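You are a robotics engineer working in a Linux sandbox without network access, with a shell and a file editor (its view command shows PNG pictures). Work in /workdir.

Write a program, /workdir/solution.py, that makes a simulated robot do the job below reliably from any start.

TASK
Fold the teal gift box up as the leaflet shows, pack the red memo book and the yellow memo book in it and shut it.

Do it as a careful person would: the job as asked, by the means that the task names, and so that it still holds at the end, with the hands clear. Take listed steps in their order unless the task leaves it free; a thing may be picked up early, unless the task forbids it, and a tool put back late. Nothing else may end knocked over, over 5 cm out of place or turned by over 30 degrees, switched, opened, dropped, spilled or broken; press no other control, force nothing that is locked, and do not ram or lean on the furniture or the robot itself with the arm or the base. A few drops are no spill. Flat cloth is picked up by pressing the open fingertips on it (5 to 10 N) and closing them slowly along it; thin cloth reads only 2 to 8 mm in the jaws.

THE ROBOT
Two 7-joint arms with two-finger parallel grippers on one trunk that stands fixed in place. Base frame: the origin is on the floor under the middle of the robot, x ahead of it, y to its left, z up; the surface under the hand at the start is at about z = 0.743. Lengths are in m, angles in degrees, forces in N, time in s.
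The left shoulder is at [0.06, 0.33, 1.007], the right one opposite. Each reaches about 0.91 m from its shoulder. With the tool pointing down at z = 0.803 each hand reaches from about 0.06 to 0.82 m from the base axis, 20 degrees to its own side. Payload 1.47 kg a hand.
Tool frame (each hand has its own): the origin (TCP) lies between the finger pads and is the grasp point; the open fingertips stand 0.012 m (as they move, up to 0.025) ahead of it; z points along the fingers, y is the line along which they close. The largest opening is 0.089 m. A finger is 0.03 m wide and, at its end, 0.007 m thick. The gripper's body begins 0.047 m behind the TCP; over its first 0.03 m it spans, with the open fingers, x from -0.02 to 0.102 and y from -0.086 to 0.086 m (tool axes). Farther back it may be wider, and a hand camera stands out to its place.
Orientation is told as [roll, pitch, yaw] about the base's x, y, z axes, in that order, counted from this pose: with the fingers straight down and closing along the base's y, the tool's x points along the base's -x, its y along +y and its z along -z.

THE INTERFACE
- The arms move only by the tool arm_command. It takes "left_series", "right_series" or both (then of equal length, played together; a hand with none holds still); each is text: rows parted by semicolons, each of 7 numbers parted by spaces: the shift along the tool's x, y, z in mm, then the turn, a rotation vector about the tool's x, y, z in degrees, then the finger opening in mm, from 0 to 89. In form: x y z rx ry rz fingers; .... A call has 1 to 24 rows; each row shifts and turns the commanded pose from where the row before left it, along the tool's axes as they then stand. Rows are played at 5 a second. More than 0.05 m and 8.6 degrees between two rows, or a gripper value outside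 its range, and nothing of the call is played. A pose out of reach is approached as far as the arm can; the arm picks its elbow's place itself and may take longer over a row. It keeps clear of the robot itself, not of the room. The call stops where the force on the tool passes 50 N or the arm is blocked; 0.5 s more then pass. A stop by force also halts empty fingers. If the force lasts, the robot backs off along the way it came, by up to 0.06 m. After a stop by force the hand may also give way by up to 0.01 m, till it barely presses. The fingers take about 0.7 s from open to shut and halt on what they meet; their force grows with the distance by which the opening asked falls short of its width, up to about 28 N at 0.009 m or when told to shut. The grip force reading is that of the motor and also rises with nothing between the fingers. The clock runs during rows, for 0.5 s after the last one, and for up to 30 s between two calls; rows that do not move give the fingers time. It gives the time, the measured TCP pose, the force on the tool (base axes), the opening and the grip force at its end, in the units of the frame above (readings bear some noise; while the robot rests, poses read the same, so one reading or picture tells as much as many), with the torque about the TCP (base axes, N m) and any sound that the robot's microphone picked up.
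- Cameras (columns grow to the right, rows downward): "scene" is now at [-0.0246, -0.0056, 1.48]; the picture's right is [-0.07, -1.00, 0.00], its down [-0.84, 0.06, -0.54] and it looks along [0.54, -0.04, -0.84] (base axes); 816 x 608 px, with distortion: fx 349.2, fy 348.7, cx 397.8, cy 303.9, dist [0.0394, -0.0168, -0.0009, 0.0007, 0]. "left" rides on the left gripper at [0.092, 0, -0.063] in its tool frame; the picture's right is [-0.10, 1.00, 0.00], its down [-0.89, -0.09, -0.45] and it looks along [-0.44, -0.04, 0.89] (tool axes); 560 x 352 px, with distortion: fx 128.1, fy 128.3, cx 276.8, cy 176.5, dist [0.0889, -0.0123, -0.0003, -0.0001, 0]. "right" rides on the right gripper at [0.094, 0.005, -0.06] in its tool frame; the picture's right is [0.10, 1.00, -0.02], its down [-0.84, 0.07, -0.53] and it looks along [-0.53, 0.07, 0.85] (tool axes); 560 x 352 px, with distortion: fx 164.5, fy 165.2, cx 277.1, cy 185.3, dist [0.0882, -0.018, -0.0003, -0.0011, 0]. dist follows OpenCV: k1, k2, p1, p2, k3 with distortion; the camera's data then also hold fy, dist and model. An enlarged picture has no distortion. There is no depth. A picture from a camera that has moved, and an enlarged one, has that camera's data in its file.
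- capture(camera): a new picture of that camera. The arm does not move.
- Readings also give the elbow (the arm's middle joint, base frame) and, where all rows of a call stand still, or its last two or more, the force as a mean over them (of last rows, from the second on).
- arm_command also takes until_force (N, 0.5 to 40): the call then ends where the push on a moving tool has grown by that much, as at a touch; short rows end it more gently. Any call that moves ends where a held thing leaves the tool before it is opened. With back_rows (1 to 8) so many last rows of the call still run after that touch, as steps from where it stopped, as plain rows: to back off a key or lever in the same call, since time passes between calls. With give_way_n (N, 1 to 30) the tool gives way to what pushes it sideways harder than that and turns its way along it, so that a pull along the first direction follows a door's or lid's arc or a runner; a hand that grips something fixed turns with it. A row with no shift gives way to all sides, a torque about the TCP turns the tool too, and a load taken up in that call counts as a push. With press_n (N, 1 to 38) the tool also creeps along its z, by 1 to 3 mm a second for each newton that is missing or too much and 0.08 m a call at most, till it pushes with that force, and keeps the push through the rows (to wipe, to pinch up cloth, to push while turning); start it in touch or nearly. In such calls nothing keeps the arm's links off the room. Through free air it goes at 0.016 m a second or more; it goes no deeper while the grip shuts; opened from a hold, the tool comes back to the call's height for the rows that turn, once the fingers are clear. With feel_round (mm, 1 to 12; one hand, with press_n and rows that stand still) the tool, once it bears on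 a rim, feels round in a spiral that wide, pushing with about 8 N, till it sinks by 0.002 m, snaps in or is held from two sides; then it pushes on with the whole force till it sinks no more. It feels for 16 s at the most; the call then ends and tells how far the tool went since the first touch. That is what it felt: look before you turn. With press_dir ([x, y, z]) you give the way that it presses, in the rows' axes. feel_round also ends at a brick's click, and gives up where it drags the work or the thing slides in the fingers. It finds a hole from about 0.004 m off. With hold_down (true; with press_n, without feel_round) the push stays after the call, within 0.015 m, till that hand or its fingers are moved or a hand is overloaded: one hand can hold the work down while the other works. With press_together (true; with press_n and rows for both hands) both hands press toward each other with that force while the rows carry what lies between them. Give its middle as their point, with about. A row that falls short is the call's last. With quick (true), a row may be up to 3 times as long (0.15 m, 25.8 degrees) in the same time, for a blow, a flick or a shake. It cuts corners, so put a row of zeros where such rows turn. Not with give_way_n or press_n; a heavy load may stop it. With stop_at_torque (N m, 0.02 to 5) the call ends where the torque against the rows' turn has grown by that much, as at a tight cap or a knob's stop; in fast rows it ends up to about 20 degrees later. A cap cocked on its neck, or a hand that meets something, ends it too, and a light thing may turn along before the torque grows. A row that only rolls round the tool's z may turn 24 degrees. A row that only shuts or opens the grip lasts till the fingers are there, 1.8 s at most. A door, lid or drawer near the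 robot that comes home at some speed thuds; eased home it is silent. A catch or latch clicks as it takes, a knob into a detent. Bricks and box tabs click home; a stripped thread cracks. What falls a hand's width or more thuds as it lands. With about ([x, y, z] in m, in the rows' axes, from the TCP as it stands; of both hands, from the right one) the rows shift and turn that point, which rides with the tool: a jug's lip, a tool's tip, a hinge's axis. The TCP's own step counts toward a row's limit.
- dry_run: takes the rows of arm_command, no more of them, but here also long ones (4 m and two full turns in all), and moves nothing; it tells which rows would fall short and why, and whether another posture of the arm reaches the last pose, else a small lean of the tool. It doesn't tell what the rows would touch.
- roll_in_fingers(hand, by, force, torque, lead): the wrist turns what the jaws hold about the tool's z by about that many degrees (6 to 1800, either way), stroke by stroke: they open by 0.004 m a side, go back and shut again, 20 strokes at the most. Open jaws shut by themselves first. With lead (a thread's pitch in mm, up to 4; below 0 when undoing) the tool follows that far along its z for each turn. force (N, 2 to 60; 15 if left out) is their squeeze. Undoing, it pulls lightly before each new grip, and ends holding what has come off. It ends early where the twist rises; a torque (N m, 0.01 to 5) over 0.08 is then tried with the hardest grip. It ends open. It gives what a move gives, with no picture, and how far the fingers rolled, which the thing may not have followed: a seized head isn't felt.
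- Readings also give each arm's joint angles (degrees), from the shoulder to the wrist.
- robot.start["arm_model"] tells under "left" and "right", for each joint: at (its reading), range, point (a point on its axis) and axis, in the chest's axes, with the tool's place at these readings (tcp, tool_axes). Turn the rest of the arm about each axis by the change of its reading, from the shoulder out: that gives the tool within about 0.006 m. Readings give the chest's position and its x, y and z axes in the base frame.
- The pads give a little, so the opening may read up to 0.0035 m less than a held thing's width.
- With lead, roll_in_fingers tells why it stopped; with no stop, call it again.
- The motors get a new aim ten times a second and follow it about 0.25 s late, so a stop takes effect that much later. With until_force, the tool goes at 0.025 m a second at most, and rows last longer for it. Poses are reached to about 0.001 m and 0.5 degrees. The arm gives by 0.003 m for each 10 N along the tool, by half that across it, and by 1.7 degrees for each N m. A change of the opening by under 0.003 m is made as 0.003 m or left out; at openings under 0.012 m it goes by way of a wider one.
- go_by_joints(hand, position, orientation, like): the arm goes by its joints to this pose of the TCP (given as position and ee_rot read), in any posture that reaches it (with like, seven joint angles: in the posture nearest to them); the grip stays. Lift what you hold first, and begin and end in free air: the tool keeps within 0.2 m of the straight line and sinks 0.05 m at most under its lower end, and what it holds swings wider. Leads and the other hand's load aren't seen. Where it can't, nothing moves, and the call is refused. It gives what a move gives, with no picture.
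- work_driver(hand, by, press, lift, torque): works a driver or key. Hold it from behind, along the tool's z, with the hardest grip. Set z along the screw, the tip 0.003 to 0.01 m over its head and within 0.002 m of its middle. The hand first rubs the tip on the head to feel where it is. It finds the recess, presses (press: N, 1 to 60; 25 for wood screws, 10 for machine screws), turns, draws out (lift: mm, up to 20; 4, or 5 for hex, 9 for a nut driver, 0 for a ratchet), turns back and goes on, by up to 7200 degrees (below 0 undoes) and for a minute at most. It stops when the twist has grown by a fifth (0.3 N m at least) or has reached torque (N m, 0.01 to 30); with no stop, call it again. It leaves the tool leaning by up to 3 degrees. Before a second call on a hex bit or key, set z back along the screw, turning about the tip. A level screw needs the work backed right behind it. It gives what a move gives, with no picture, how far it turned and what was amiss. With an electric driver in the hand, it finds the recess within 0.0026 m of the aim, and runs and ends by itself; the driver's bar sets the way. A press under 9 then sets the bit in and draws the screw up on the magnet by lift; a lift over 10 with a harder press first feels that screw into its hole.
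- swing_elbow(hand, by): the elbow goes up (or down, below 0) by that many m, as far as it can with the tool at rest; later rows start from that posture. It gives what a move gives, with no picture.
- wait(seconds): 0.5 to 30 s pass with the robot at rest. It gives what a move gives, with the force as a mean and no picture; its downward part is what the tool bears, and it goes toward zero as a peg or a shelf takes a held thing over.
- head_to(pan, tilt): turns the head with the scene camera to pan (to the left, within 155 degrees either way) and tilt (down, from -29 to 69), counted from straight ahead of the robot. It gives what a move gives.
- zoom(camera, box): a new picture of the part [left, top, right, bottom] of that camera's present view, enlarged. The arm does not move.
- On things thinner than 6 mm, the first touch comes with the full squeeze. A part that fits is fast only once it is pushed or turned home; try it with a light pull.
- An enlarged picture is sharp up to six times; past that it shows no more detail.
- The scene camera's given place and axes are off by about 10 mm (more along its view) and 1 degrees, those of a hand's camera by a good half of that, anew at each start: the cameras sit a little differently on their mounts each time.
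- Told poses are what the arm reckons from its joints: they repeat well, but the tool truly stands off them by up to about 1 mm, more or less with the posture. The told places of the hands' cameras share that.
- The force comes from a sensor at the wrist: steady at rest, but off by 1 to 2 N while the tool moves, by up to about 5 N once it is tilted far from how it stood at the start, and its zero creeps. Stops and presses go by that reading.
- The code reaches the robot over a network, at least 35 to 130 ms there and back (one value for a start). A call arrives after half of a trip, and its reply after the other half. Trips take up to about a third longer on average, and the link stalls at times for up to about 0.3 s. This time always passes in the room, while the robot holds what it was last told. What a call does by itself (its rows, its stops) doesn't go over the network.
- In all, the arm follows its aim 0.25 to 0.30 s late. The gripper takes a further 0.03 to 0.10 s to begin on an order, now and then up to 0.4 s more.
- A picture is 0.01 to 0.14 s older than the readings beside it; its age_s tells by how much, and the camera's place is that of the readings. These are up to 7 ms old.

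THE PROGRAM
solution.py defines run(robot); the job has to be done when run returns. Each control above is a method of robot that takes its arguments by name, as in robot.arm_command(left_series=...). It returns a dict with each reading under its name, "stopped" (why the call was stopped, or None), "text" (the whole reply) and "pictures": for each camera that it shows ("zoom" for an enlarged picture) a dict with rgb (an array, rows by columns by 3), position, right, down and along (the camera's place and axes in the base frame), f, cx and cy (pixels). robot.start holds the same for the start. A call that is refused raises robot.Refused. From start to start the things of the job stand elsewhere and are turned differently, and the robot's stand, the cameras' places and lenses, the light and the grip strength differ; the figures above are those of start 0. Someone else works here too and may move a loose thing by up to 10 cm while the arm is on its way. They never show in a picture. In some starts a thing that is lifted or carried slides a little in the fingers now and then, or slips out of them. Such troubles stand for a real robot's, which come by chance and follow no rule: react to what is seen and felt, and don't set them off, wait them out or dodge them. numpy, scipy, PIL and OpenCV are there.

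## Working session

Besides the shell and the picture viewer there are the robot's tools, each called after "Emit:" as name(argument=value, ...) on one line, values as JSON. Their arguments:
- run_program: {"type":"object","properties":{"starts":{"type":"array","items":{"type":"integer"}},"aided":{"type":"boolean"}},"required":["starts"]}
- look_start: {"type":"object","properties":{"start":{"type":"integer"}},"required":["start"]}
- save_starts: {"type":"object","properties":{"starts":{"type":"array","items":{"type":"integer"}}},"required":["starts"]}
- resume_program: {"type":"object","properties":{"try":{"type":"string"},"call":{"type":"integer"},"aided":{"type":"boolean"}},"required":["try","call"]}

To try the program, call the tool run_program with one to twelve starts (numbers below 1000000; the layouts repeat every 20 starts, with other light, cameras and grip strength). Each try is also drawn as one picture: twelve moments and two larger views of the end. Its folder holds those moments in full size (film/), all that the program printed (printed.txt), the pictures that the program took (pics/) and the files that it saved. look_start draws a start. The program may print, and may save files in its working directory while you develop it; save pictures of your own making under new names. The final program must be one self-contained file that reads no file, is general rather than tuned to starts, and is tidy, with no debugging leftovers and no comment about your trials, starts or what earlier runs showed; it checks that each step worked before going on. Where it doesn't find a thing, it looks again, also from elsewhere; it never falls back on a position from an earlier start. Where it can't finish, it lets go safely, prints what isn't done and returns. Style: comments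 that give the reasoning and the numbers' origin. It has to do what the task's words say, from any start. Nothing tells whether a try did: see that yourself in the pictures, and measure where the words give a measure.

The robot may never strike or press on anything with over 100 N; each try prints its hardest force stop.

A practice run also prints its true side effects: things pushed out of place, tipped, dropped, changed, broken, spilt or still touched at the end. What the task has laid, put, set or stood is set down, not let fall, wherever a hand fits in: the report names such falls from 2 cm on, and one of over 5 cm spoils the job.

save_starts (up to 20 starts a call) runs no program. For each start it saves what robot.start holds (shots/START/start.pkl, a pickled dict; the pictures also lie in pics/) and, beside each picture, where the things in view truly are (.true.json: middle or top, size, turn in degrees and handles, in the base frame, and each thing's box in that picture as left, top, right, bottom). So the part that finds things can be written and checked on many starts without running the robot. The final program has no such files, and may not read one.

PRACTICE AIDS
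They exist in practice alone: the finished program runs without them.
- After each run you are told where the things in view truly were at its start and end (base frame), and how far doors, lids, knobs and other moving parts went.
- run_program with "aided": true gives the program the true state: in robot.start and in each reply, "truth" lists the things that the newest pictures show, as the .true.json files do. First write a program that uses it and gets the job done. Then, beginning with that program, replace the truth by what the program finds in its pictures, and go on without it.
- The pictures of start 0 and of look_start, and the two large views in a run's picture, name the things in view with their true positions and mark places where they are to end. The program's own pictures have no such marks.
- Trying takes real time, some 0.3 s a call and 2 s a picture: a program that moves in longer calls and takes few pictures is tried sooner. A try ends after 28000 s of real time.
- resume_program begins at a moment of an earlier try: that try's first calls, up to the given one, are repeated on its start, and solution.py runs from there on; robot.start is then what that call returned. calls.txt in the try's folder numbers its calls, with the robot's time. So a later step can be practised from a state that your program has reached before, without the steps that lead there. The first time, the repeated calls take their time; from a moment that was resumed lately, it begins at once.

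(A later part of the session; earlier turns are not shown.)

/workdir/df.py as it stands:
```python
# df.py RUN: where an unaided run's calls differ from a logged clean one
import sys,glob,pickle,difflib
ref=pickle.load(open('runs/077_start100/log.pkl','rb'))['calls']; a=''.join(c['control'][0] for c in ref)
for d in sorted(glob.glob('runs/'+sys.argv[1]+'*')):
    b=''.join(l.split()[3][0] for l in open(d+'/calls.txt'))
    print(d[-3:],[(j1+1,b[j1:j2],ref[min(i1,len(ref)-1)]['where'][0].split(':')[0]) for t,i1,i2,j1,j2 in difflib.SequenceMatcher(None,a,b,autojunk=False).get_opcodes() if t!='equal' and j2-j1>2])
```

```bash
cd /workdir && sed -n 1,330p src/e_job.py
```

```text
# ---------------------------------------------------------------- the job
# Measured on this card: a crease that is held for 8 s keeps about 0.6 of its
# fold, and a longer hold adds nothing; so a right angle takes a fold of about
# 147 degrees.  Friction is 0.5 between finger and card and 0.35 between card
# and table, so a fingertip that presses on the blank takes it along.
# Open fingers yield to a push from the side, so the jaws push shut.

DWELL = 8             # seconds
LOW = 52              # lean of a hand that pushes from the side; past 55 the forearm nears the table
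INWARD = -90          # camera heading: toward the other hand
BOARD = 100           # the books' board ends within this of the middle of a book
SQUEEZE = -8          # jaws told to close so far into a book hold it with about 26 N
ATTEMPTS = 4          # at each step
BOOKS = ('red', 'yellow')


class Job:
    def __init__(self, robot):
        self.rig = Rig(robot)
        self.hands = self.rig.hands
        self.eyes = Eyes(self.rig)
        self.place = None         # where the box is to be worked on
        self.holding = None       # kind and side of the present hold
        self.book = None          # the book that is being packed
        self.taken_from = None    # the hand's pose as it gripped that book
        self.packed = []
        self.pile = CARD          # how high the next book will lie
        self.failures = 0         # of the present step

    @property
    def box(self):
        return self.eyes.box()

    def angle(self, name):
        return self.eyes.state[name]

    def check_crease(self, name, expected, least):
        self.eyes.expect(**{name: expected})
        self.eyes.look()
        check(self.angle(name) > least, f'the {name} crease stands at {self.angle(name):.0f} degrees')

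    def check_unmoved(self):
        before = self.box
        self.eyes.look()
        check(apart(before, self.box)[0] < HALF_FINGER, 'the box has moved')

    # ---- resting and holding

    def home(self, hand):
        """Beside the box, above the books and leaning out of the scene camera's sight of it."""
        return hand.at(self.place, (-10, 260, 140), 0, 45)

    def aside(self, hand):
        """High and far out: the whole table shows, and there is room to change posture."""
        return hand.at(shift(z=self.box[2, 3]), (380, 500, 260), -120)

    def go_home(self, hand, *way):
        hand.go(*way, self.home(hand))
        if apart(hand.aim, hand.pose())[0] > 3:       # nothing bends the arm here, so the aim has drifted
            hand.aim = hand.pose()
        if hand.is_wound_up():
            hand.unwind(self.aside(hand)[0])
            hand.go(self.home(hand))

    def back_out(self):
        """Free both hands from wherever a step broke off, the one that holds the box last."""
        if self.place is None:
            for hand in self.hands.values():
                hand.lift(max(self.box[2, 3] + 100 - hand.tip()[2], 0))
            return
        holder = self.holding[1] if self.holding else LEFT
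        for hand in self.hands[-holder], self.hands[holder]:
            if hand.side == holder:
                self.let_go()
            hand.aim = hand.pose()
            if apart(hand.aim, self.home(hand)[0])[0] > 30:
                if hand.side == RIGHT and self.has_book():
                    self.set_book_back()
                if hand.width() > CARD / 3:
                    hand.grip(*[min(hand.width() + 16, 89)] * 3)
                with suppress(Trouble):       # back along the fingers, as far as the arm can
                    hand.go((hand.aim @ shift(z=-110), hand.opening), step=10)
            try:
                self.go_home(hand)
            except Trouble:
                hand.unwind(self.aside(hand)[0])
                self.go_home(hand)

    def hold(self, kind, side):
        """Hold the box with one hand, by what is at hand at this stage.

        The upright front 'wall' and 'lid' are pinched.  The 'floor', a side
        'flap', the 'flat lid' and the front wall's 'rim' are pressed down.
        """
        if self.holding == (kind, side):
            return
        if self.holding:
            self.let_go()
            self.check_unmoved()
        hand, box = self.hands[side], self.box
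        if kind in ('wall', 'lid'):
            grip = self.wall_grip(hand, box, self.angle('front')) if kind == 'wall' else self.lid_grip(hand)
            hand.go((grip @ shift(z=-120), 36), (grip, 36))
            self.holding = kind, side
            self.pinch(hand)
        else:
            if kind == 'rim':
                way = [hand.at(box, (-62, v, z), 0, LOW) for v, z in ((160, 100), (45, 80), (45, 68))]
                force = 20        # holds against 7 N; folding the lid takes 4
            else:
                # Hard, as prying pushes with 12 N, but so that a jolt stays under the 50 N stop.
                # On a flap there is room for open fingers, which also stop it turning.
                u, v, lean, opening, force = {'floor': (5, 66, 55, 0, 33), 'flap': (0, 175, 40, 80, 36),
                                              'flat lid': (200, 55, 45, 0, 30)}[kind]
                way = [hand.at(box, (u, out, z), INWARD, lean, opening=opening, edge=-1)
                       for out, z in ((230, 110), (v, 50), (v, 8))]
            hand.go(*way)
            self.holding = kind, side
            hand.touch_down(15)
            hand.press_down(force, brace=7 * box[:3, 0] if kind == 'floor' else 0)    # against the prying
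        self.check_unmoved()

    def let_go(self):
        if not self.holding:
            return
        (kind, side), self.holding = self.holding, None
        hand = self.hands[side]
        if kind in ('wall', 'lid'):
            hand.grip(14, 20, 20)
            hand.aim = hand.pose()        # any stop of the other hand has reset this one's aim too
            hand.go((hand.aim @ shift(z=-110), 20))
        else:
            hand.lift(25)
            across = self.box[:3, 1]      # leave sideways, along the walls that now stand
            away = across @ (self.home(hand)[0] - hand.aim)[:3, 3]
            hand.go(hand.moved(away * across + 40 * Z))
        self.go_home(hand)

    @staticmethod
    def pinch(hand):
        hand.grip(*sweep(hand.opening, 13, 8), 0, 0, 0)       # gently, but under 12 mm it takes one step
        check(CARD / 3 < hand.width() < 5, 'the fingers missed the card')

    def wall_grip(self, hand, box, angle):
        """On the front wall between its notch and its ear, and above any packed book."""
        wall = box @ turn((angle - 90) * Y, (-HALF_U, 0, 0))
        return hand.at(wall, (-HALF_U, 38, 39) if self.packed else (-HALF_U, 35, 33), INWARD, 35)[0]

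    def lid_frame(self):
        """On the middle of the lid's crease, with z up the open lid."""
        return panel_frames(self.eyes.state)['lid'] @ shift(RIM_U) @ turn(90 * Y)

    def lid_grip(self, hand):
        """Slantwise through the corner between the wing and the tuck flap."""
        return hand.at(self.lid_frame(), (0, 60, 66), INWARD, 48)[0]

    # ---- getting ready

    def survey(self):
        """Find the blank to a millimetre, and the table and the books.

        The scene camera alone is 10 mm off.  A hand camera's error turns with
        the hand, so views under three headings tell it from the blank's place.
        Heights are what cameras tell worst, so the table's is taken by touch.
        """
        hands = self.hands.values()
        for hand in hands:
            hand.unwind(self.aside(hand)[0])
        wide, table = self.eyes.find_blank(), self.eyes.table_view()
        views = [self.eyes.box_view()]
        x, y, z = self.box[:3, 3]
        above = shift(min(x, 500), y, z)      # no farther than both upright hands reach
        for camera in (-150, -75, 0):
            self.rig.move({hand: [hand.at(above, (10, 170, 170), camera)] for hand in hands})
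            for hand in hands:
                views.append(self.eyes.view(hand.name))
                self.eyes.balance(self.eyes.state, views[-1])
        self.eyes.calibrate(views, wide, z_spread=20)
        self.rig.move({hand: [hand.at(self.box, (*self.flap_spot(hand, self.box), 20))] for hand in hands})
        check(all([hand.touch_down(40) for hand in hands]), 'the table was not felt')
        self.eyes.state['z'] = np.mean([hand.tip()[2] for hand in hands]) - CARD
        self.rig.move({hand: [hand.moved(60 * Z), hand.at(shift(x, y, z), (20, 240, 140), 0, 45)]
                       for hand in hands})
        self.eyes.calibrate(views + [self.eyes.box_view()], wide, z_spread=0.01)
        for colour in BOOKS:
            if not self.eyes.see_book(colour, table):
                self.find_book(colour)
        self.place = self.work_place()

    def flap_spot(self, hand, *places):
        """A spot on this hand's side of the blank, over the table and within reach in all these places."""
        def margin(spot):
            tools = [hand.at(place, (*spot, 0))[0] for place in places]
            depths = [(inv(self.eyes.table_edge) @ tool)[0, 3] - HALF_FINGER - 20 for tool in tools]
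            return min(0, *map(hand.slack, tools), *depths)
        return max([(u, v) for v in (165, 135, 105) for u in (-30, 0, 30)] + [(-80, 105)], key=margin)

    def work_place(self):
        """Square to the table, and as near to (420, 120), where both arms work best, as the board allows."""
        edge = self.eyes.table_edge
        # Nearer, no table is left in front of the front wall to pry on;
        # farther, the tuck flap nears the leaflet, 490 mm behind the edge.
        depth = np.clip(420 - edge[0, 3], 135, 185)
        # The blank's right half with the prying finger has to clear the board,
        # the body of the low right hand only the books.
        on_table = [(-110, -130, 0), (-55, -203, 0), (0, -243, 0), (55, -203, 0), (130, -125, 0),
                    (200, -125, 0), (266, -70, 0)]
        low = [(u, -238, 0) for u in sweep(-120, 120, 20)]
        # Close to the robot, the low left wrist has to pass outside its own shoulder.
        for left in sweep(120 + max(400 - edge[0, 3] - depth, 0), 400, 5):
            place = edge @ shift(depth, left)
            if self.eyes.room(place, on_table) > BOARD and self.eyes.room(place, low) > 60:
                break
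        else:
            raise Trouble('there is no room to fold the box')
        # While it pries, that wrist leans toward the robot; turn it past the shoulder.
        for _ in range(5):
            if np.linalg.norm(self.hands[LEFT].from_shoulder(apply(place, (-195, -25, 290)))) < 180:
                place = place @ turn(5 * Z)
        return place

    def in_place(self, distance, angle):
        return np.all(np.less(apart(self.box, self.place), (distance, angle)))

    def lay_out(self):
        if not self.in_place(10, 3):
            self.drag()
        check(self.in_place(12, 4), 'the blank did not follow the fingers')

    def put_back(self):
        """Fetch the box back if it has been pushed, or moved by someone, out of easy reach."""
        if self.place is None or self.in_place(30, 8):
            return
        if max(self.angle('left outer'), self.angle('right outer')) < 10:
            self.drag()
        elif self.angle('lid') < 15:
            self.slide(LEFT)

    def slide(self, side):
        """Take the box to its place by the front wall, and keep that wall nearly upright."""
        self.hold('wall', side)
        hand = self.hands[side]
        hand.go((self.wall_grip(hand, self.place, 88) @ shift(z=2), 0), step=8)       # 2 mm press it down
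        self.eyes.expect(self.place, front=88)
        self.eyes.look()

    def drag(self):
        """Take the blank to its place with a fingertip on each side flap."""
        self.let_go()
        self.pull_free()
        start, place, hands = self.box, self.place, self.hands.values()
        # Turn it at that end of its way which is farther from the board.
        shifted, turned = pose(start[:3, :3], place[:3, 3]), pose(place[:3, :3], start[:3, 3])
        middle = shifted if place[1, 3] > start[1, 3] else turned
        self.rig.move({hand: [hand.at(start, (*self.flap_spot(hand, start, middle, place), z))
                              for z in (60, CARD + 4)] for hand in hands})
        self.rig.move({hand: [hand.moved(-9 * Z)] for hand in hands}, step=1.5)       # 5 mm deep make 14 N
        path = []
        for a, b in (start, middle), (middle, place):
            distance, angle = apart(a, b)
            path += [level(*(a + part * (b - a))[:3, 3], heading_of(a) + part * heading_of(inv(a) @ b))
                     for part in np.linspace(0, 1, int(max(distance / 6, angle / 2)) + 2)[1:]]
        self.rig.move({hand: [(box @ inv(start) @ hand.aim, 0) for box in path] for hand in hands})
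        self.rig.move({hand: [hand.moved(60 * Z)] for hand in hands})
        self.eyes.expect(place)
        for hand in hands:
            self.go_home(hand)
        self.eyes.look()

    def pull_free(self):
        """Where the board may lie on the blank, hold it by the farther book and pull the blank out."""
        outline = np.c_[EDGE_POINT, 0 * EDGE_PANEL]
        nearest = min(outline, key=lambda point: self.eyes.room(self.box, [point]))
        clear = 75        # half the board's width, and a book may lie 20 mm off its middle
        if self.angle('back') > 10 or self.eyes.room(self.box, [nearest]) > clear:
            return
        hand, holder, left = self.hands[LEFT], self.hands[RIGHT], self.place[:3, 1]
        cover = max(map(cover_frame, self.eyes.books.values()),
                    key=lambda frame: apart(frame, self.box @ shift(*nearest))[0])
        u = np.clip(nearest[0], 0, 200)       # in line with the board's drag
        self.rig.move({hand: [hand.at(self.box, (u, 45, z)) for z in (60, CARD + 4)],
                       holder: [holder.at(shift(*cover[:3, 3]), (0, 0, z)) for z in (60, 15)]})
        holder.touch_down(30)
        holder.press_down(6)
        hand.go(hand.moved(-15 * Z), step=1.5)        # 11 mm deep make 30 N
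        hand.go(hand.moved(80 * left), step=6)
        self.go_home(hand, hand.moved(70 * Z))
        holder.lift(40)
        self.go_home(holder)
        self.eyes.expect(shift(*70 * left) @ self.box)        # the arm gives by the rest
        self.eyes.look()
        check(self.eyes.room(self.box, outline) > clear, 'the blank does not come out from under the board')

    # ---- front wall, back wall and ears

    def pry(self, hand, at, length, bite):
        """Lift a flat panel of this length by its cut edge, with the narrow side of the shut fingers.

        at(radius, z, lean) is the waypoint with that side so far from the crease.
        Aiming bite mm into the edge pushes on it with about 2 N a mm.  A first
        stroke lifts it by friction, which doesn't last, but leaves it a
        millimetre off the table; the second gets the fingers' corner under it
        and leans back like a scoop.  Gives the waypoint for any further angle.
        """
        hand.go(at(length + 7, 50, 2), at(length + 7, 6, 2))      # 2 degrees put the leading corner lowest
        check(hand.touch_down(10), 'there is no table beside the card')
        table = hand.tip(1)[2] - self.box[2, 3] - 0.9     # so deep that the arm's wobble leaves no gap

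        def under(angle):
            cos, sin = cos_sin(angle)
            radius = length - np.interp(angle, [0, 15, 30, 50, 80], [bite, bite - 0.5, 3.7, 4.7, 12])
            return at(radius * cos + sin, table + radius * sin,
                      np.interp(angle, [2, 16, 60, 90], [2, -15, -15, 0]))

        beside = at(length + 5, table, 2)
        hand.go(beside, under(0), at(length - bite, 9, 2), at(length + 5, 9, 2), beside, under(0), step=2.5)
        hand.go(*map(under, sweep(0, 24, 2)), step=4)
        return under

    def raise_front(self):
        """Pry the front wall up, beside its notch, far enough for a finger to get under it."""
        self.hold('floor', RIGHT)     # held anywhere else, the floor would rise with the wall
        hand, box = self.hands[LEFT], self.box

        def at(radius, z, lean):
            return hand.at(box, (-HALF_U - radius, -25, z), 0, lean, 0, edge=1)

        hand.go(hand.at(box, (-130, 80, 110)))
        under = self.pry(hand, at, WALL, bite=6)
        hand.go(*map(under, sweep(24, 72)), step=6)       # farther on, the hands would meet
```

```bash
cd /workdir && ls runs/083_start900011 runs/083_start900011/pics runs/083_start900011/film; cat runs/083_start900011/calls.txt; cat runs/083_start900011/printed.txt; python3 df.py 083
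```

```text
runs/083_start900011:
calls.txt
film
film.png
pics
printed.txt
solution.py

runs/083_start900011/film:
00_0s.png
01_13s.png
02_20s.png
03_35s.png
04_47s.png
05_57s.png
06_69s.png
07_79s.png
08_91s.png
09_109s.png
10_116s.png
11_129s.png

runs/083_start900011/pics:
000_left.json
000_left.png
000_right.json
000_right.png
000_scene.json
000_scene.png
003_zoom.json
003_zoom.png
004_zoom.json
004_zoom.png
006_zoom.json
006_zoom.png
008_zoom.json
008_zoom.png
009_zoom.json
009_zoom.png
012_zoom.json
012_zoom.png
013_zoom.json
013_zoom.png
015_zoom.json
015_zoom.png
016_zoom.json
016_zoom.png
023_zoom.json
023_zoom.png
034_zoom.json
034_zoom.png
045_zoom.json
045_zoom.png
056_zoom.json
056_zoom.png
1 2.6 s go_by_joints
2 4.8 s go_by_joints
3 4.9 s zoom
4 5.7 s zoom
5 5.8 s zoom
6 10.3 s arm_command
7 10.5 s zoom
8 10.6 s zoom
9 13.3 s arm_command
10 13.4 s zoom
11 13.6 s zoom
12 16.2 s arm_command
13 16.4 s zoom
14 16.5 s zoom
15 20.1 s arm_command
16 23.5 s arm_command
17 26.8 s arm_command
18 29.8 s arm_command
19 30.0 s zoom
20 34.9 s arm_command
21 36.7 s arm_command
22 38.4 s arm_command
23 41.3 s arm_command
24 44.2 s arm_command
25 47.0 s arm_command
26 51.5 s arm_command
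27 51.6 s zoom
28 57.1 s arm_command
29 59.0 s arm_command
30 60.1 s arm_command
31 63.0 s arm_command
32 66.0 s arm_command
33 68.8 s arm_command
34 73.5 s arm_command
35 73.6 s zoom
36 79.0 s arm_command
37 81.4 s arm_command
38 82.3 s arm_command
39 85.2 s arm_command
40 88.1 s arm_command
41 91.1 s arm_command
42 95.6 s arm_command
43 95.7 s zoom
44 100.9 s arm_command
45 102.7 s arm_command
46 105.7 s arm_command
47 108.6 s arm_command
48 111.5 s arm_command
49 116.4 s go_by_joints
50 121.9 s arm_command
51 124.8 s arm_command
52 129.0 s arm_command
Stopped because the arm stopped: out of reach. Not done: lay out, raise front, crease back, crease front, fold ear, raise side, roll side, pack, fold wing, fold tuck, shut.
121 []
122 []
123 []
124 []
126 [(214, 'aaaaazazaazazaaaazazaaaaaza', 'pack')]
127 []
129 [(212, 'azazazaaaaaaaaaaz', 'pack')]
133 []
337 [(203, 'aazazaz', 'pack')]
116 []
405 [(21, 'aaaaaaaaz', 'put_back')]
011 []
```

View /workdir/runs/083_start900011/film.png

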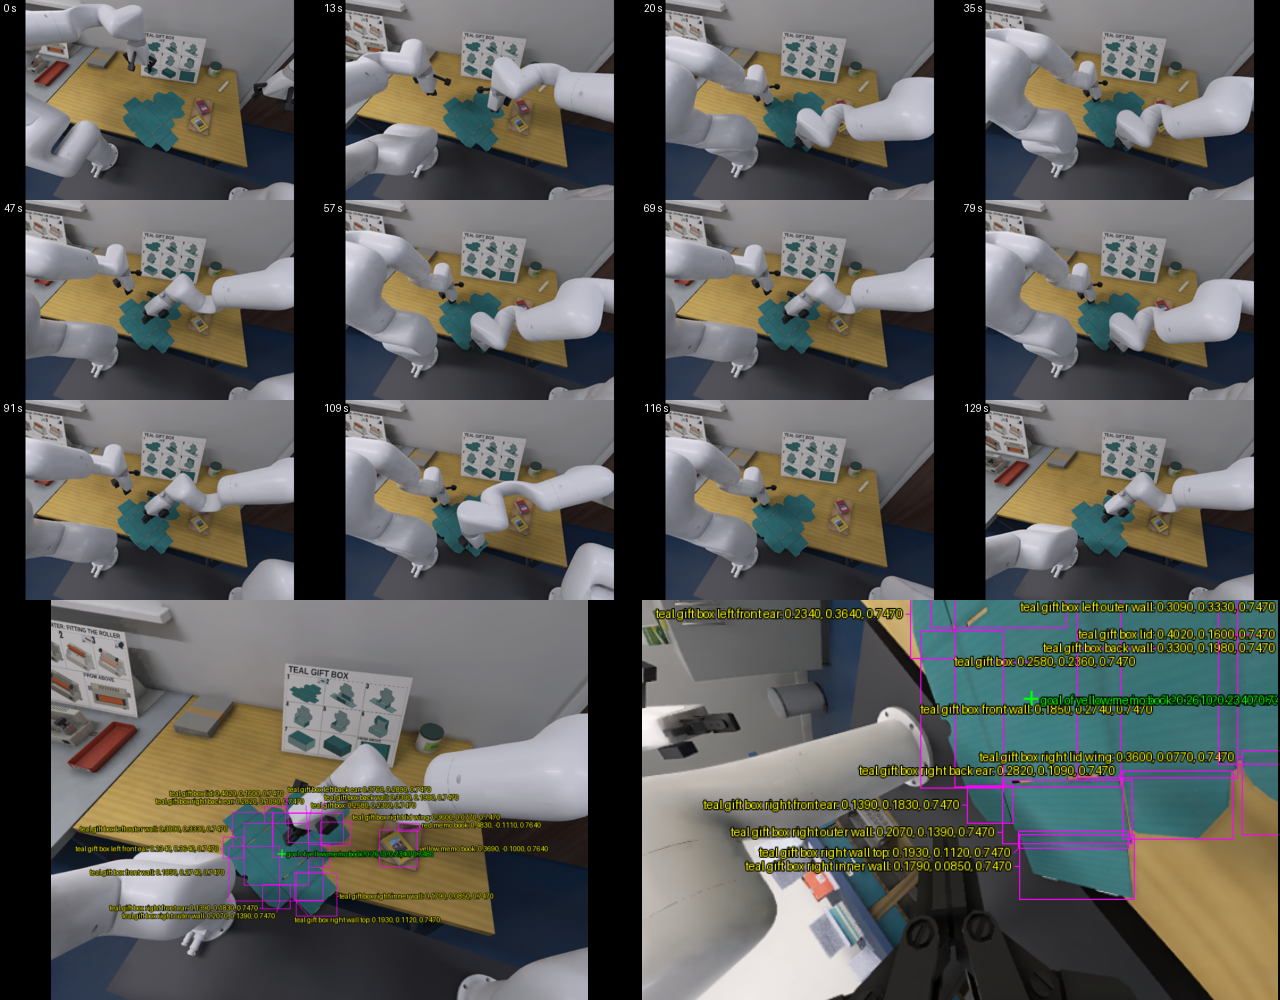

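```bash
cd /workdir && sed -n 330,840p src/e_job.py
```

```text
        hand.go(*map(under, sweep(24, 72)), step=6)       # farther on, the hands would meet
        self.go_home(hand, at(WALL + 10, 40, 2), at(WALL + 10, 80, 2))
        self.check_crease('front', 33, least=20)

    def crease_back(self):
        """Fold the back wall's crease by swinging the floor over it.

        The back wall has no free edge, and the lid's crease is too weak to lift
        it by.  So the lid is held flat, and the front wall is the floor's handle.
        """
        if self.angle('back') > 55:
            return
        self.hold('floor', RIGHT)
        hand, holder = self.hands[LEFT], self.hands[RIGHT]

        def astride(u, z, opening):
            return hand.at(self.box, (u, 30, z), INWARD, opening=opening)

        def swung(angle, slack=0):
            """With slack, the way runs a little inside the arc, so as not to pull the lid from its hold."""
            cos, sin = cos_sin(angle)
            radius = 2 * HALF_U - slack * np.interp(angle, [0, 8, 30, 90], [0, 3, 2, 0])
            return astride(HALF_U - radius * cos, radius * sin + 20, 0)

        # The inner finger stands still behind the crease while the outer one raises the wall against it.
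        hand.go(astride(-80, 90, 70), astride(-80, 20, 70))
        hand.go(*[astride(-47 - opening / 2, 20, opening) for opening in sweep(70, 13)])
        self.pinch(hand)
        self.let_go()

        # Draw the blank toward the robot till the right hand reaches the lid.
        # It may stay nearer afterwards, as only the floor now needs the table.
        square = pose(self.eyes.table_edge[:3, :3], self.box[:3, 3])
        depth = (inv(self.eyes.table_edge) @ square)[0, 3]
        self.place = square @ shift(-np.clip(square[0, 3] - 430, 0, depth - 70))
        for nearer in sweep(0, depth + 25, 10):
            self.eyes.expect(square @ shift(-nearer) @ turn(-min(nearer / 4, 12) * Z), front=90)
            if holder.reaches(holder.at(self.box, (205, 45, 50), INWARD, 45)[0]):
                break
        hand.go(swung(0), step=8)

        rising, falling = [swung(angle, 1) for angle in sweep(0, 147, 4)], list(map(swung, sweep(147, 88)))
        self.hold('flat lid', RIGHT)
        hand.go(*rising)
        self.rig.wait(DWELL)
        hand.go(*falling)     # to where the crease rests, so that the lid doesn't spring up
        self.let_go()
        self.eyes.expect(self.place, back=70)     # the lid's weight pulls the wall back a little
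        hand.go(*map(swung, sweep(88, 0, 4)), step=10)

        leaving = [astride(-HALF_U, 20, 20), astride(-HALF_U, 20, 20), astride(-75, 25, 50),
                   astride(-75, 80, 50), hand.at(self.box, (-75, 200, 120), INWARD, 20)]
        self.hold('flap', RIGHT)
        self.go_home(hand, *leaving)
        self.eyes.expect(front=42)
        self.check_crease('back', 70, least=55)

    def crease_front(self):
        """Push the front wall over, 42 mm from its crease, till its ears lie on the side flaps."""
        self.hold('flap', RIGHT)
        hand, box = self.hands[LEFT], self.box

        def pushing(angle):
            cos, sin = cos_sin(angle)
            off = HALF_FINGER * abs(sin) + 3 * abs(cos)       # from the card to the fingertips' middle
            return hand.at(box, (-HALF_U - 42 * cos - off * sin, 40, 42 * sin - off * cos), 0, LOW, 100)

        before = [hand.at(box, (-125, v, z), 0, LOW) for v, z in ((160, 100), (55, 80), (55, 30))]
        hand.go(*before, pushing(45))
        hand.go(*map(pushing, sweep(45, 148)), step=6)
        self.rig.wait(DWELL)
        self.go_home(hand, *map(pushing, sweep(140, 65, 10)), before[0])
        self.check_crease('front', 84, least=72)

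    def fold_ear(self, side, end):
        """Fold in an ear of the front (end -1) or back (end 1) wall.

        It is pushed 33 mm from its crease and only 13 mm above the wall's, so
        that the wall stays up.  Half the dwell leaves it at about 80 degrees,
        and the outer wall does the rest; past 90 it would block the inner wall.
        """
        self.hold('flap', -side)
        hand, box = self.hands[side], self.box

        def pushing(angle):
            cos, sin = cos_sin(angle)
            swing = np.interp(angle, [60, 150], [0, 20 if end > 0 else 0])     # keeps the hand off the wing
            # Near the right angle the touch passes from one edge of the fingers to the other.
            u = end * (55 - 33 * sin + 16 * np.clip(3 * cos, -1, 1))
            return hand.at(box, (u, EAR_V + 33 * cos + 3, 13), swing, LOW, 90 + swing)

        def outside(u, v, z):
            return hand.at(box, (u, v, z), 0, LOW)

        hand.go(outside(end * 85, 190, 60), outside(end * 85, 150, 40), pushing(-15))
        hand.go(*map(pushing, sweep(-15, 145, 8)), step=7)
        self.rig.wait(DWELL / 2)
        self.go_home(hand, *map(pushing, sweep(140, 60, 20)), outside(0, 150, 25))
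        self.check_crease(f'{SIDE[side]} {"back" if end > 0 else "front"} ear', 80, least=62)

    # ---- side walls

    def raise_side(self, side):
        """Pry up a side flap and push it against the ears; it then rests at about 50 degrees."""
        self.hold('flap' if side == RIGHT else 'wall', -side)     # for the second, no flat flap is left
        hand, box = self.hands[side], self.box

        def at(radius, z, lean):
            u = np.interp(z, [25, 60], [0, -15])      # keeps the hand off the wing
            return hand.at(box, (u, INNER_V + radius, z), INWARD, -lean, edge=1)

        def pushing(angle):
            """Prying bends the soft inner crease; from there on the whole flap turns about the outer one."""
            cos, sin = cos_sin(angle)
            radius = np.interp(angle, [11, 20, 45, 85], [110.5, 107, 98, 85])
            return at(HALF_V - INNER_V + radius * cos + sin, radius * sin,
                      -np.interp(angle, [11, 16, 45, 90], [15, 45, 45, 15]))

        self.pry(hand, at, FLAP_V - INNER_V, bite=5)
        hand.go(*map(pushing, [*sweep(11, 20, 2), *sweep(20, 100)]), step=10)
        self.rig.wait(DWELL / 2)
        self.go_home(hand, hand.at(box, (-15, 175, 80), INWARD, 15, edge=1))
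        self.check_crease(SIDE[side] + ' outer', 50, least=30)

    def right_back_wall(self, hand):
        """A back wall that leans out lifts its ears into the ridges' way: push it up from behind."""
        def behind(u, v):
            return hand.at(self.box, (u, v, 115), 0, LOW)

        hand.go(behind(150, 190), behind(150, 100))
        hand.go(behind(63, 100), step=8)
        self.rig.wait(3)
        hand.go(behind(100, 100), behind(100, 190), behind(30, 210))
        self.eyes.expect(back=81)

    def roll_side(self, side):
        """Roll the inner wall over the ears and down, till its tabs click into the floor."""
        # With the flaps up the box needs less room, and can come nearer to the middle.
        room = self.eyes.room(self.place, [(0, 0, 0)]) - 255
        self.place = self.place @ shift(y=-np.clip(self.place[1, 3] - 120, 0, max(room, 0)))
        self.slide(-side)
        hand, box, name = self.hands[side], self.box, SIDE[side]
        if self.angle('back') < 84:
            self.right_back_wall(hand)

        def inner(v, z, lean):
            """By the fingers' edge that faces the middle of the box."""
            return hand.at(box, (0, v, z), INWARD, lean, edge=1)

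        def outer(v, z, lean=0):
            return hand.at(box, (0, v, z), INWARD, lean, edge=-1)

        def raising(angle):
            cos, sin = cos_sin(angle)
            radius = np.interp(angle, [25, 45, 90], [100, 85, 72])
            return inner(HALF_V + radius * cos + sin, radius * sin, np.interp(angle, [45, 90], [45, 15]))

        def rolling(angle):
            """Within 10 mm of the ridge, a push folds both its creases; farther out, only the second."""
            cos, sin = cos_sin(angle)
            up, over = (INNER_V - RIDGE_V) * np.array(cos_sin(np.interp(angle, [0, 30, 105], [0, 16, 90])))
            radius, top = 10 if angle < 48 else 8, RIDGE_V - HALF_V + CARD / 2
            return inner(HALF_V - over - radius * sin + cos, top + up + radius * cos + sin,
                         np.interp(angle, [0, 48, 80], [15, 0, -14]))

        clear = hand.at(box, (-20, 200, 130), INWARD, 20)
        if self.angle(name + ' outer') < 80:
            hand.go(inner(200, 110, 45), raising(25), *map(raising, sweep(45, 90, 8)))
            hand.go(*map(rolling, sweep(0, 105, 8)), step=3)
            # Held down, the ridge sets, and slowly draws the back wall up by its ear.
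            hand.go(inner(67, 54, -14), inner(67, 48, -14), step=1)
            self.rig.wait(DWELL + 2)
            hand.go(inner(67, 57, -14), inner(50, 55, -8), outer(66, 57), outer(55, 52), outer(50, 45),
                    outer(50, 30), step=4)
        else:
            hand.go(clear, inner(65, 110, -5), outer(50, 70))
        # The tabs scrape over the floor, which takes about 14 N at the wall's
        # foot; a press on the ridge then sinks them into their slots.
        for force in (15, 19, 23):
            hand.go(outer(52, 18), outer(62, 9), step=4)
            hand.go(outer(70, 9, -4), outer(105, 13, -6), step=2, until_force=force)
            self.rig.wait(2)
            hand.go(outer(55, 15), outer(55, 70), inner(65, 70, -5), inner(65, 60, -5), step=12)
            hand.go(inner(65, 48, -5), step=2)
            hand.go(inner(65, 70, -5))
            if self.rig.clicks:
                break
            hand.go(outer(50, 70))
        self.go_home(hand, inner(65, 110, -5), clear)

        locked = [f'{name} {part}' for part in ('outer', 'ridge', 'inner', 'front ear', 'back ear')]
        if self.angle(SIDE[-side] + ' inner') > 45:
            locked += ['front', 'back']
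        self.eyes.expect(**{'back': 87, **dict.fromkeys(locked, 90)})
        check(self.rig.clicks, 'the tabs did not click into their slots')
        self.eyes.creases = [crease for crease in self.eyes.creases if crease not in locked]
        self.eyes.look()
        self.rig.clicks = 0

    # ---- packing

    def pack(self, count):
        """Bring the number of books in the box up to count."""
        if len(self.packed) == count:
            return
        hand, self.taken_from = self.hands[RIGHT], None
        # First a book that has slipped into the box, else one with room for the fingers.
        books = [self.find_book(colour) for colour in BOOKS if colour not in self.packed]
        book = max(books, key=lambda book: (self.is_inside(book), min(self.finger_room(book), 20)))
        if not self.is_inside(book):
            self.make_room()
        self.let_go()
        self.pick_book(book)
        self.lay_in(self.bring_over())
        self.packed.append(book['colour'])
        del self.eyes.books[book['colour']]
        self.go_home(hand, hand.at(self.box, (-40, 230, 130), -150, 12, 180))

    def find_book(self, colour):
        """Look with the scene camera, and failing that with the hand's from several places."""
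        hand = self.hands[RIGHT]
        hand.go(self.aside(hand))
        book = self.eyes.see_book(colour, self.eyes.table_view())
        for place in ((400, 300), (550, 300), (550, 100), (400, 100)):
            if not book:
                hand.go(hand.at(shift(z=self.box[2, 3]), (*place, 260), -150, opening=89))
                book = self.eyes.see_book(colour, self.eyes.view(hand.name))
        check(book, f'the {colour} book was not found')
        return book

    def is_inside(self, book):
        return np.all(np.abs((inv(self.box) @ cover_frame(book))[:2, 3]) < (HALF_U, HALF_V))

    def finger_room(self, book):
        """The gap to the other book, beside the middle of this one's long sides."""
        gaps = [50]
        for colour, other in self.eyes.books.items():
            if colour != book['colour']:
                rim = Cover.RIM * (other['length'] + SPIRAL, other['width'] + 4, 0)
                along, across, _ = np.abs(apply(inv(cover_frame(book)) @ cover_frame(other), rim)).T
                gaps += list(across[along < 2 * HALF_FINGER] - book['width'] / 2)
        return min(gaps)

    def make_room(self):
        """Over a book, the hand's camera needs 160 mm to the tip of the lid's right wing."""
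        hand, start = self.hands[RIGHT], self.place
        while (self.eyes.room(self.place, [(HALF_U, -121, 0)]) < 160
               and hand.reaches(hand.at(self.place, (0, -10, 100), -180, 12, 180)[0])):
            self.place = self.place @ shift(y=10)
        if self.place is not start:
            self.slide(LEFT)

    def over_book(self, cover, height, wider, lean=12):
        """So far above the grip on a book, with the jaws so much wider than it.

        The grip takes the upper 11 mm of the long sides.  The lean keeps the
        gripper's rear block off the open lid when the book is laid in.
        """
        width = self.book['width']
        return self.hands[RIGHT].at(cover, (-8, 0, height - 11), -180, lean, 180, width)[0], width + wider

    def pick_book(self, book):
        """Measure the book from two heights, which also gives its own, and grip it."""
        hand = self.hands[RIGHT]
        for _ in range(ATTEMPTS):
            # Of the two ways round, take the one within the wrist's range, and lean less if reach asks it.
            least = heading_of(self.box) - 90 if self.is_inside(book) else -170
            self.book = book = {**book, 'heading': (book['heading'] - least) % 180 + least}
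            lean = next((lean for lean in sweep(12, -4, 2)
                         if hand.reaches(self.over_book(cover_frame(book), 130, 0, lean)[0])), -6)
            views = []
            for height in (130, 45):
                hand.go(self.over_book(cover_frame(book), height, 16, lean))
                views.append(self.eyes.view(hand.name))
            spread = {'x': 6, 'y': 6, 'z': 5, 'heading': 5, 'length': 4, 'width': 3}
            book = fit(book, views, spread, (10, 7, 5, 3), Cover)
            if min(Cover(book, view, 4).match for view in views) > 0.55:
                break
            hand.go(hand.moved(85 * Z))       # it may have been moved meanwhile
            book = self.find_book(book['colour'])
        else:
            raise Trouble(f'the {book["colour"]} book cannot be made out from close by')
        self.book, cover = book, cover_frame(book)
        book['spiral'] = spiral_end(book, views[0])
        wider = np.clip(2 * (self.finger_room(book) - 13), 7, 16)     # with its rib a finger is 12 mm thick
        hand.go(self.over_book(cover, 18, wider, lean))
        hand.go(self.over_book(cover, 0, wider, lean), step=3, until_force=4)
        check(hand.tip()[2] < book['z'] - 3.5, 'a finger came down on something')
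        hand.grip(*[book['width'] + SQUEEZE] * 4)
        self.taken_from = hand.pose()

    def has_book(self):
        """The pads give by up to 3.5 mm; empty jaws close by the whole squeeze."""
        return self.taken_from is not None and abs(self.hands[RIGHT].width() - self.book['width']) < 5

    def carry(self, *way, **options):
        self.hands[RIGHT].go(*way, **options)
        check(self.has_book(), 'the book is not in the fingers')

    def set_book_back(self):
        hand = self.hands[RIGHT]
        rise = max(self.taken_from[2, 3] + 90 - hand.aim[2, 3], 0)
        hand.go(hand.moved(rise * Z), *[(shift(z=z) @ self.taken_from, hand.opening) for z in (90, 15)])
        hand.touch_down(18, 3)

    def bring_over(self):
        """Carry the book over the box; gives the point on the floor for the middle of its cover.

        It travels low for as long as it can, in case it slips, and is turned
        290 mm beside the box, where the hand's camera clears the wing.
        """
        hand = self.hands[RIGHT]
        self.carry(hand.moved((70 if self.is_inside(self.book) else 30) * Z), step=8)
        too_near = max((inv(self.box) @ hand.aim)[1, 3] + 290, 0)
        self.carry(hand.moved(-too_near * self.box[:3, 1]),
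                   self.over_book(self.box @ shift(-30, -290), 60, SQUEEZE))
        self.eyes.look()
        bed = (2.5 - self.book['spiral'] * SPIRAL / 2) * X        # 2.5 mm leave room for the tuck flap
        stops = [(-20, -160, 60), (-20, -130, 95), (-20, 0, 95), (bed[0], 0, 86)]
        self.carry(*[self.over_book(self.box @ shift(u, v), z, SQUEEZE) for u, v, z in stops])
        return bed

    def lay_in(self, bed):
        """Lower the book onto the pile and let go of it there.

        It has only a few mm to spare lengthwise and may have slid in the
        fingers, so book and box are measured anew in one picture.
        """
        hand, book = self.hands[RIGHT], self.book
        view, cover = self.eyes.view(hand.name), hand.pose() @ inv(self.taken_from) @ cover_frame(book)
        book.update(zip('xyz', cover[:3, 3]), heading=heading_of(cover), pitch=-np.degrees(cover[2, 0]))
        spread = {'x': 5, 'y': 2, 'z': 3, 'heading': 1, 'pitch': 5}
        book.update(fit(book, [view], spread, (10, 7, 5, 3), Cover))
        self.eyes.state = fit(self.eyes.state, [view], {'x': 3, 'y': 3, 'heading': 2}, (10, 6, 3, 2))
        # Book and fingers hide a part of the outline.
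        check(Outline(self.eyes.state, view, 2).match > 0.4, 'the box is not under the book')

        x, y, _ = apply(self.box, bed)
        top = self.box[2, 3] + self.pile + 0.29 * book['width']       # a book's thickness goes with its width
        start = shift(x - book['x'], y - book['y']) @ hand.aim
        for along in (0, -3, 3, -6, 6):       # a touch well above the pile is that of a wall
            self.carry((shift(*along * self.box[:3, 0]) @ start, hand.opening))
            hand.go(hand.moved((top - 6 - book['z']) * Z), step=3, until_force=3)
            if start[2, 3] - hand.pose()[2, 3] > book['z'] - top - 12 - 0.7 * abs(book['pitch']):
                break
        else:
            raise Trouble('the book does not go down into the box')
        self.taken_from = None
        hand.grip(*[book['width'] + 12] * 3)
        hand.go((start, hand.opening), self.over_book(self.box @ shift(-20), 115, 12))

        book.update(x=x, y=y, z=top, pitch=0)
        view = self.eyes.view(hand.name)
        book.update(fit(book, [view], {'x': 5, 'y': 5, 'z': 3, 'heading': 5}, (10, 7, 5, 3), Cover))
        # The front wall hides the near part of the cover.
        check(Cover(book, view, 4).match > 0.25, 'the book does not lie where it was put')
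        self.pile = top - self.box[2, 3]

    # ---- the lid

    def fold_wing(self, side):
        """Fold a wing in like an ear; short of a right angle it would land on the side wall.

        It is pushed about as far from its own crease as from the lid's (35 mm):
        any higher, and the lid would bend back instead.
        """
        self.hold('lid' if side == RIGHT else 'rim', -side)       # a folded wing blocks the grip on the lid
        hand, box = self.hands[side], self.box

        def pushing(angle):
            cos, sin = cos_sin(angle)
            swing = np.interp(angle, [60, 150], [0, 20])
            crease = np.interp(angle, [60, 110, 150], [52, 61, 65])       # it gives way with the lid
            u, z = crease - 35 * sin + 16 * np.clip(3 * cos, -1, 1), np.interp(angle, [30, 100], [91, 100])
            return hand.at(box, (u, WING_V + 35 * cos, z), swing, LOW, 90 + swing)

        def outside(u, v, z):
            return hand.at(box, (u, v, z), 0, LOW)

        # A lid that isn't held gives way more; and push farther if the wing sprang back before.
        end = (43 if side == RIGHT else 47) + 4 * self.failures
        hand.go(outside(30, 160, 120), outside(100, 160, 120), outside(100, 110, 91))
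        hand.go(*map(pushing, sweep(0, 140, 8)), hand.at(box, (end, 42, 100), 20, LOW, 110), step=7)
        self.rig.wait(DWELL)
        self.go_home(hand, *map(pushing, sweep(130, 70, 20)), outside(20, 160, 115))
        self.check_crease(SIDE[side] + ' wing', 95, least=88)

    def fold_tuck(self):
        """Bend the tuck flap forward, 40 mm from its crease; shut bends it the rest of the way."""
        self.hold('lid', LEFT)
        hand, crease = self.hands[RIGHT], self.lid_frame() @ shift(z=LID)

        def at(u, v, z):
            return hand.at(crease, (u, v, z), 0, LOW)

        def pushing(angle):
            cos, sin = cos_sin(angle)
            off = HALF_FINGER * abs(cos) + 4 * abs(sin)       # from the card to the fingertips' middle
            return at(off * cos - 40 * sin, 30, 40 * cos + off * sin)

        hand.go(at(-40, 160, 50), at(40, 160, 50), at(40, 30, 40))
        hand.go(*map(pushing, sweep(0, 110, 7)), step=8)
        self.rig.wait(DWELL)
        self.go_home(hand, *map(pushing, sweep(110, 55, 15)), at(-40, 160, 50))
        self.check_crease('tuck', 66, least=50)

    def lower_lid(self):
        """Lead the tuck flap in behind the front wall, and the lid down after it.

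        By the panels' lengths the flap passes that wall only if it is bent by
        104 degrees when the lid is half down.  So the jaws stand astride the
        flap's crease like a fork: the rear finger pushes the lid while the
        front one keeps the flap at 118.
        """
        self.hold('rim', RIGHT)
        hand, fork = self.hands[LEFT], 40

        def touching(finger, panel, u, lean, opening, **angles):
            """The inner edge of the front (-1) or rear (1) finger on the outside of a panel."""
            frame = inv(self.box) @ panel_frames({**self.eyes.state, **angles})[panel]
            cos, sin = cos_sin(lean)
            middle = apply(frame, (u, 0, -CARD / 2)) - finger * opening / 2 * np.array([cos, 0, sin])
            return hand.at(self.box, middle, 90, lean, 180, opening)

        def astride(lid, tuck):
            """As far down the flap as it takes for the rear finger to meet the lid, within the pads' length."""
            lean = np.interp(lid, [0, 45, 68], [-15, 5, 22])
            down = min(32, fork * cos_sin(lid - lean)[0] / cos_sin(tuck)[1])
            return touching(-1, 'tuck', TUCK_U + down, lean, fork, lid=lid, tuck=tuck)

        def on_lid(lid):
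            """The rear finger alone, with the front one opened past the front wall."""
            return touching(1, 'lid', RIM_U + 64, 0, 70, lid=lid)

        lids = np.linspace(min(self.angle('lid'), 45), 45, 16)
        tucks = np.interp(range(16), [0, 4, 9, 15], [self.angle('tuck'), 85, 92, 118])
        above = shift(z=45) @ astride(lids[0], tucks[0])[0]
        hand.go((shift(*170 * self.box[:3, 1]) @ above, fork), (above, fork))
        hand.go(*map(astride, lids, tucks), step=8)
        hand.go(*[astride(lid, 118) for lid in sweep(45, 68, 2)])
        hand.go(on_lid(71))
        self.let_go()     # the flap is in, and the finger on the rim would now be in the lid's way
        hand.go(*map(on_lid, sweep(71, 91, 2)))
        self.rig.wait(3)
        hand.go(hand.moved(40 * Z))

    def shut(self):
        """Lower the lid and press it home; the tuck flap springs against the front wall and locks it."""
        hand = self.hands[LEFT]
        if self.angle('lid') < 70:
            self.lower_lid()
        self.let_go()
        hand.go(*[hand.at(self.box, (-40, 0, z), 90) for z in (110, 80)])
        hand.touch_down(30, 12)
        height = hand.tip()[2] - self.box[2, 3]
        self.rig.wait(DWELL)
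        self.go_home(hand, hand.moved(60 * Z))
        self.eyes.expect(tuck=88)
        self.check_crease('lid', 90, least=80)
        check(height < WALL + 5, 'the lid does not go right down')

    # ---- the whole

    def steps(self):
        # Both side flaps are raised before one is rolled: rolling pulls the
        # walls upright, and their ears would then stand on a flat flap.
        return [(self.survey,), (self.lay_out,),
                (self.raise_front,), (self.crease_back,), (self.crease_front,),
                *[(self.fold_ear, side, end) for side in SIDE for end in (-1, 1)],
                (self.raise_side, RIGHT), (self.raise_side, LEFT),
                (self.roll_side, LEFT), (self.roll_side, RIGHT),
                (self.pack, 1), (self.pack, 2),
                (self.fold_wing, RIGHT), (self.fold_tuck,), (self.fold_wing, LEFT), (self.shut,)]

    def attempt(self, step, *arguments):
        """Do a step; after trouble free the hands, look afresh and do it again."""
        for failures in range(ATTEMPTS):
            self.failures = failures
            try:
                if failures:
                    self.back_out()
                    if self.place is not None:
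                        self.eyes.look()
                self.put_back()
                step(*arguments)
                return
            except Trouble:
                if failures == ATTEMPTS - 1:
                    raise


def run(robot):
    job = Job(robot)
    steps = job.steps()
    try:
        while steps:
            job.attempt(*steps[0])
            del steps[0]
    except Trouble as trouble:
        with suppress(Trouble):
            job.back_out()
        undone = dict.fromkeys(step.__name__.replace('_', ' ') for step, *_ in steps)
        print(f'Stopped because {trouble}. Not done: {", ".join(undone)}.')
```

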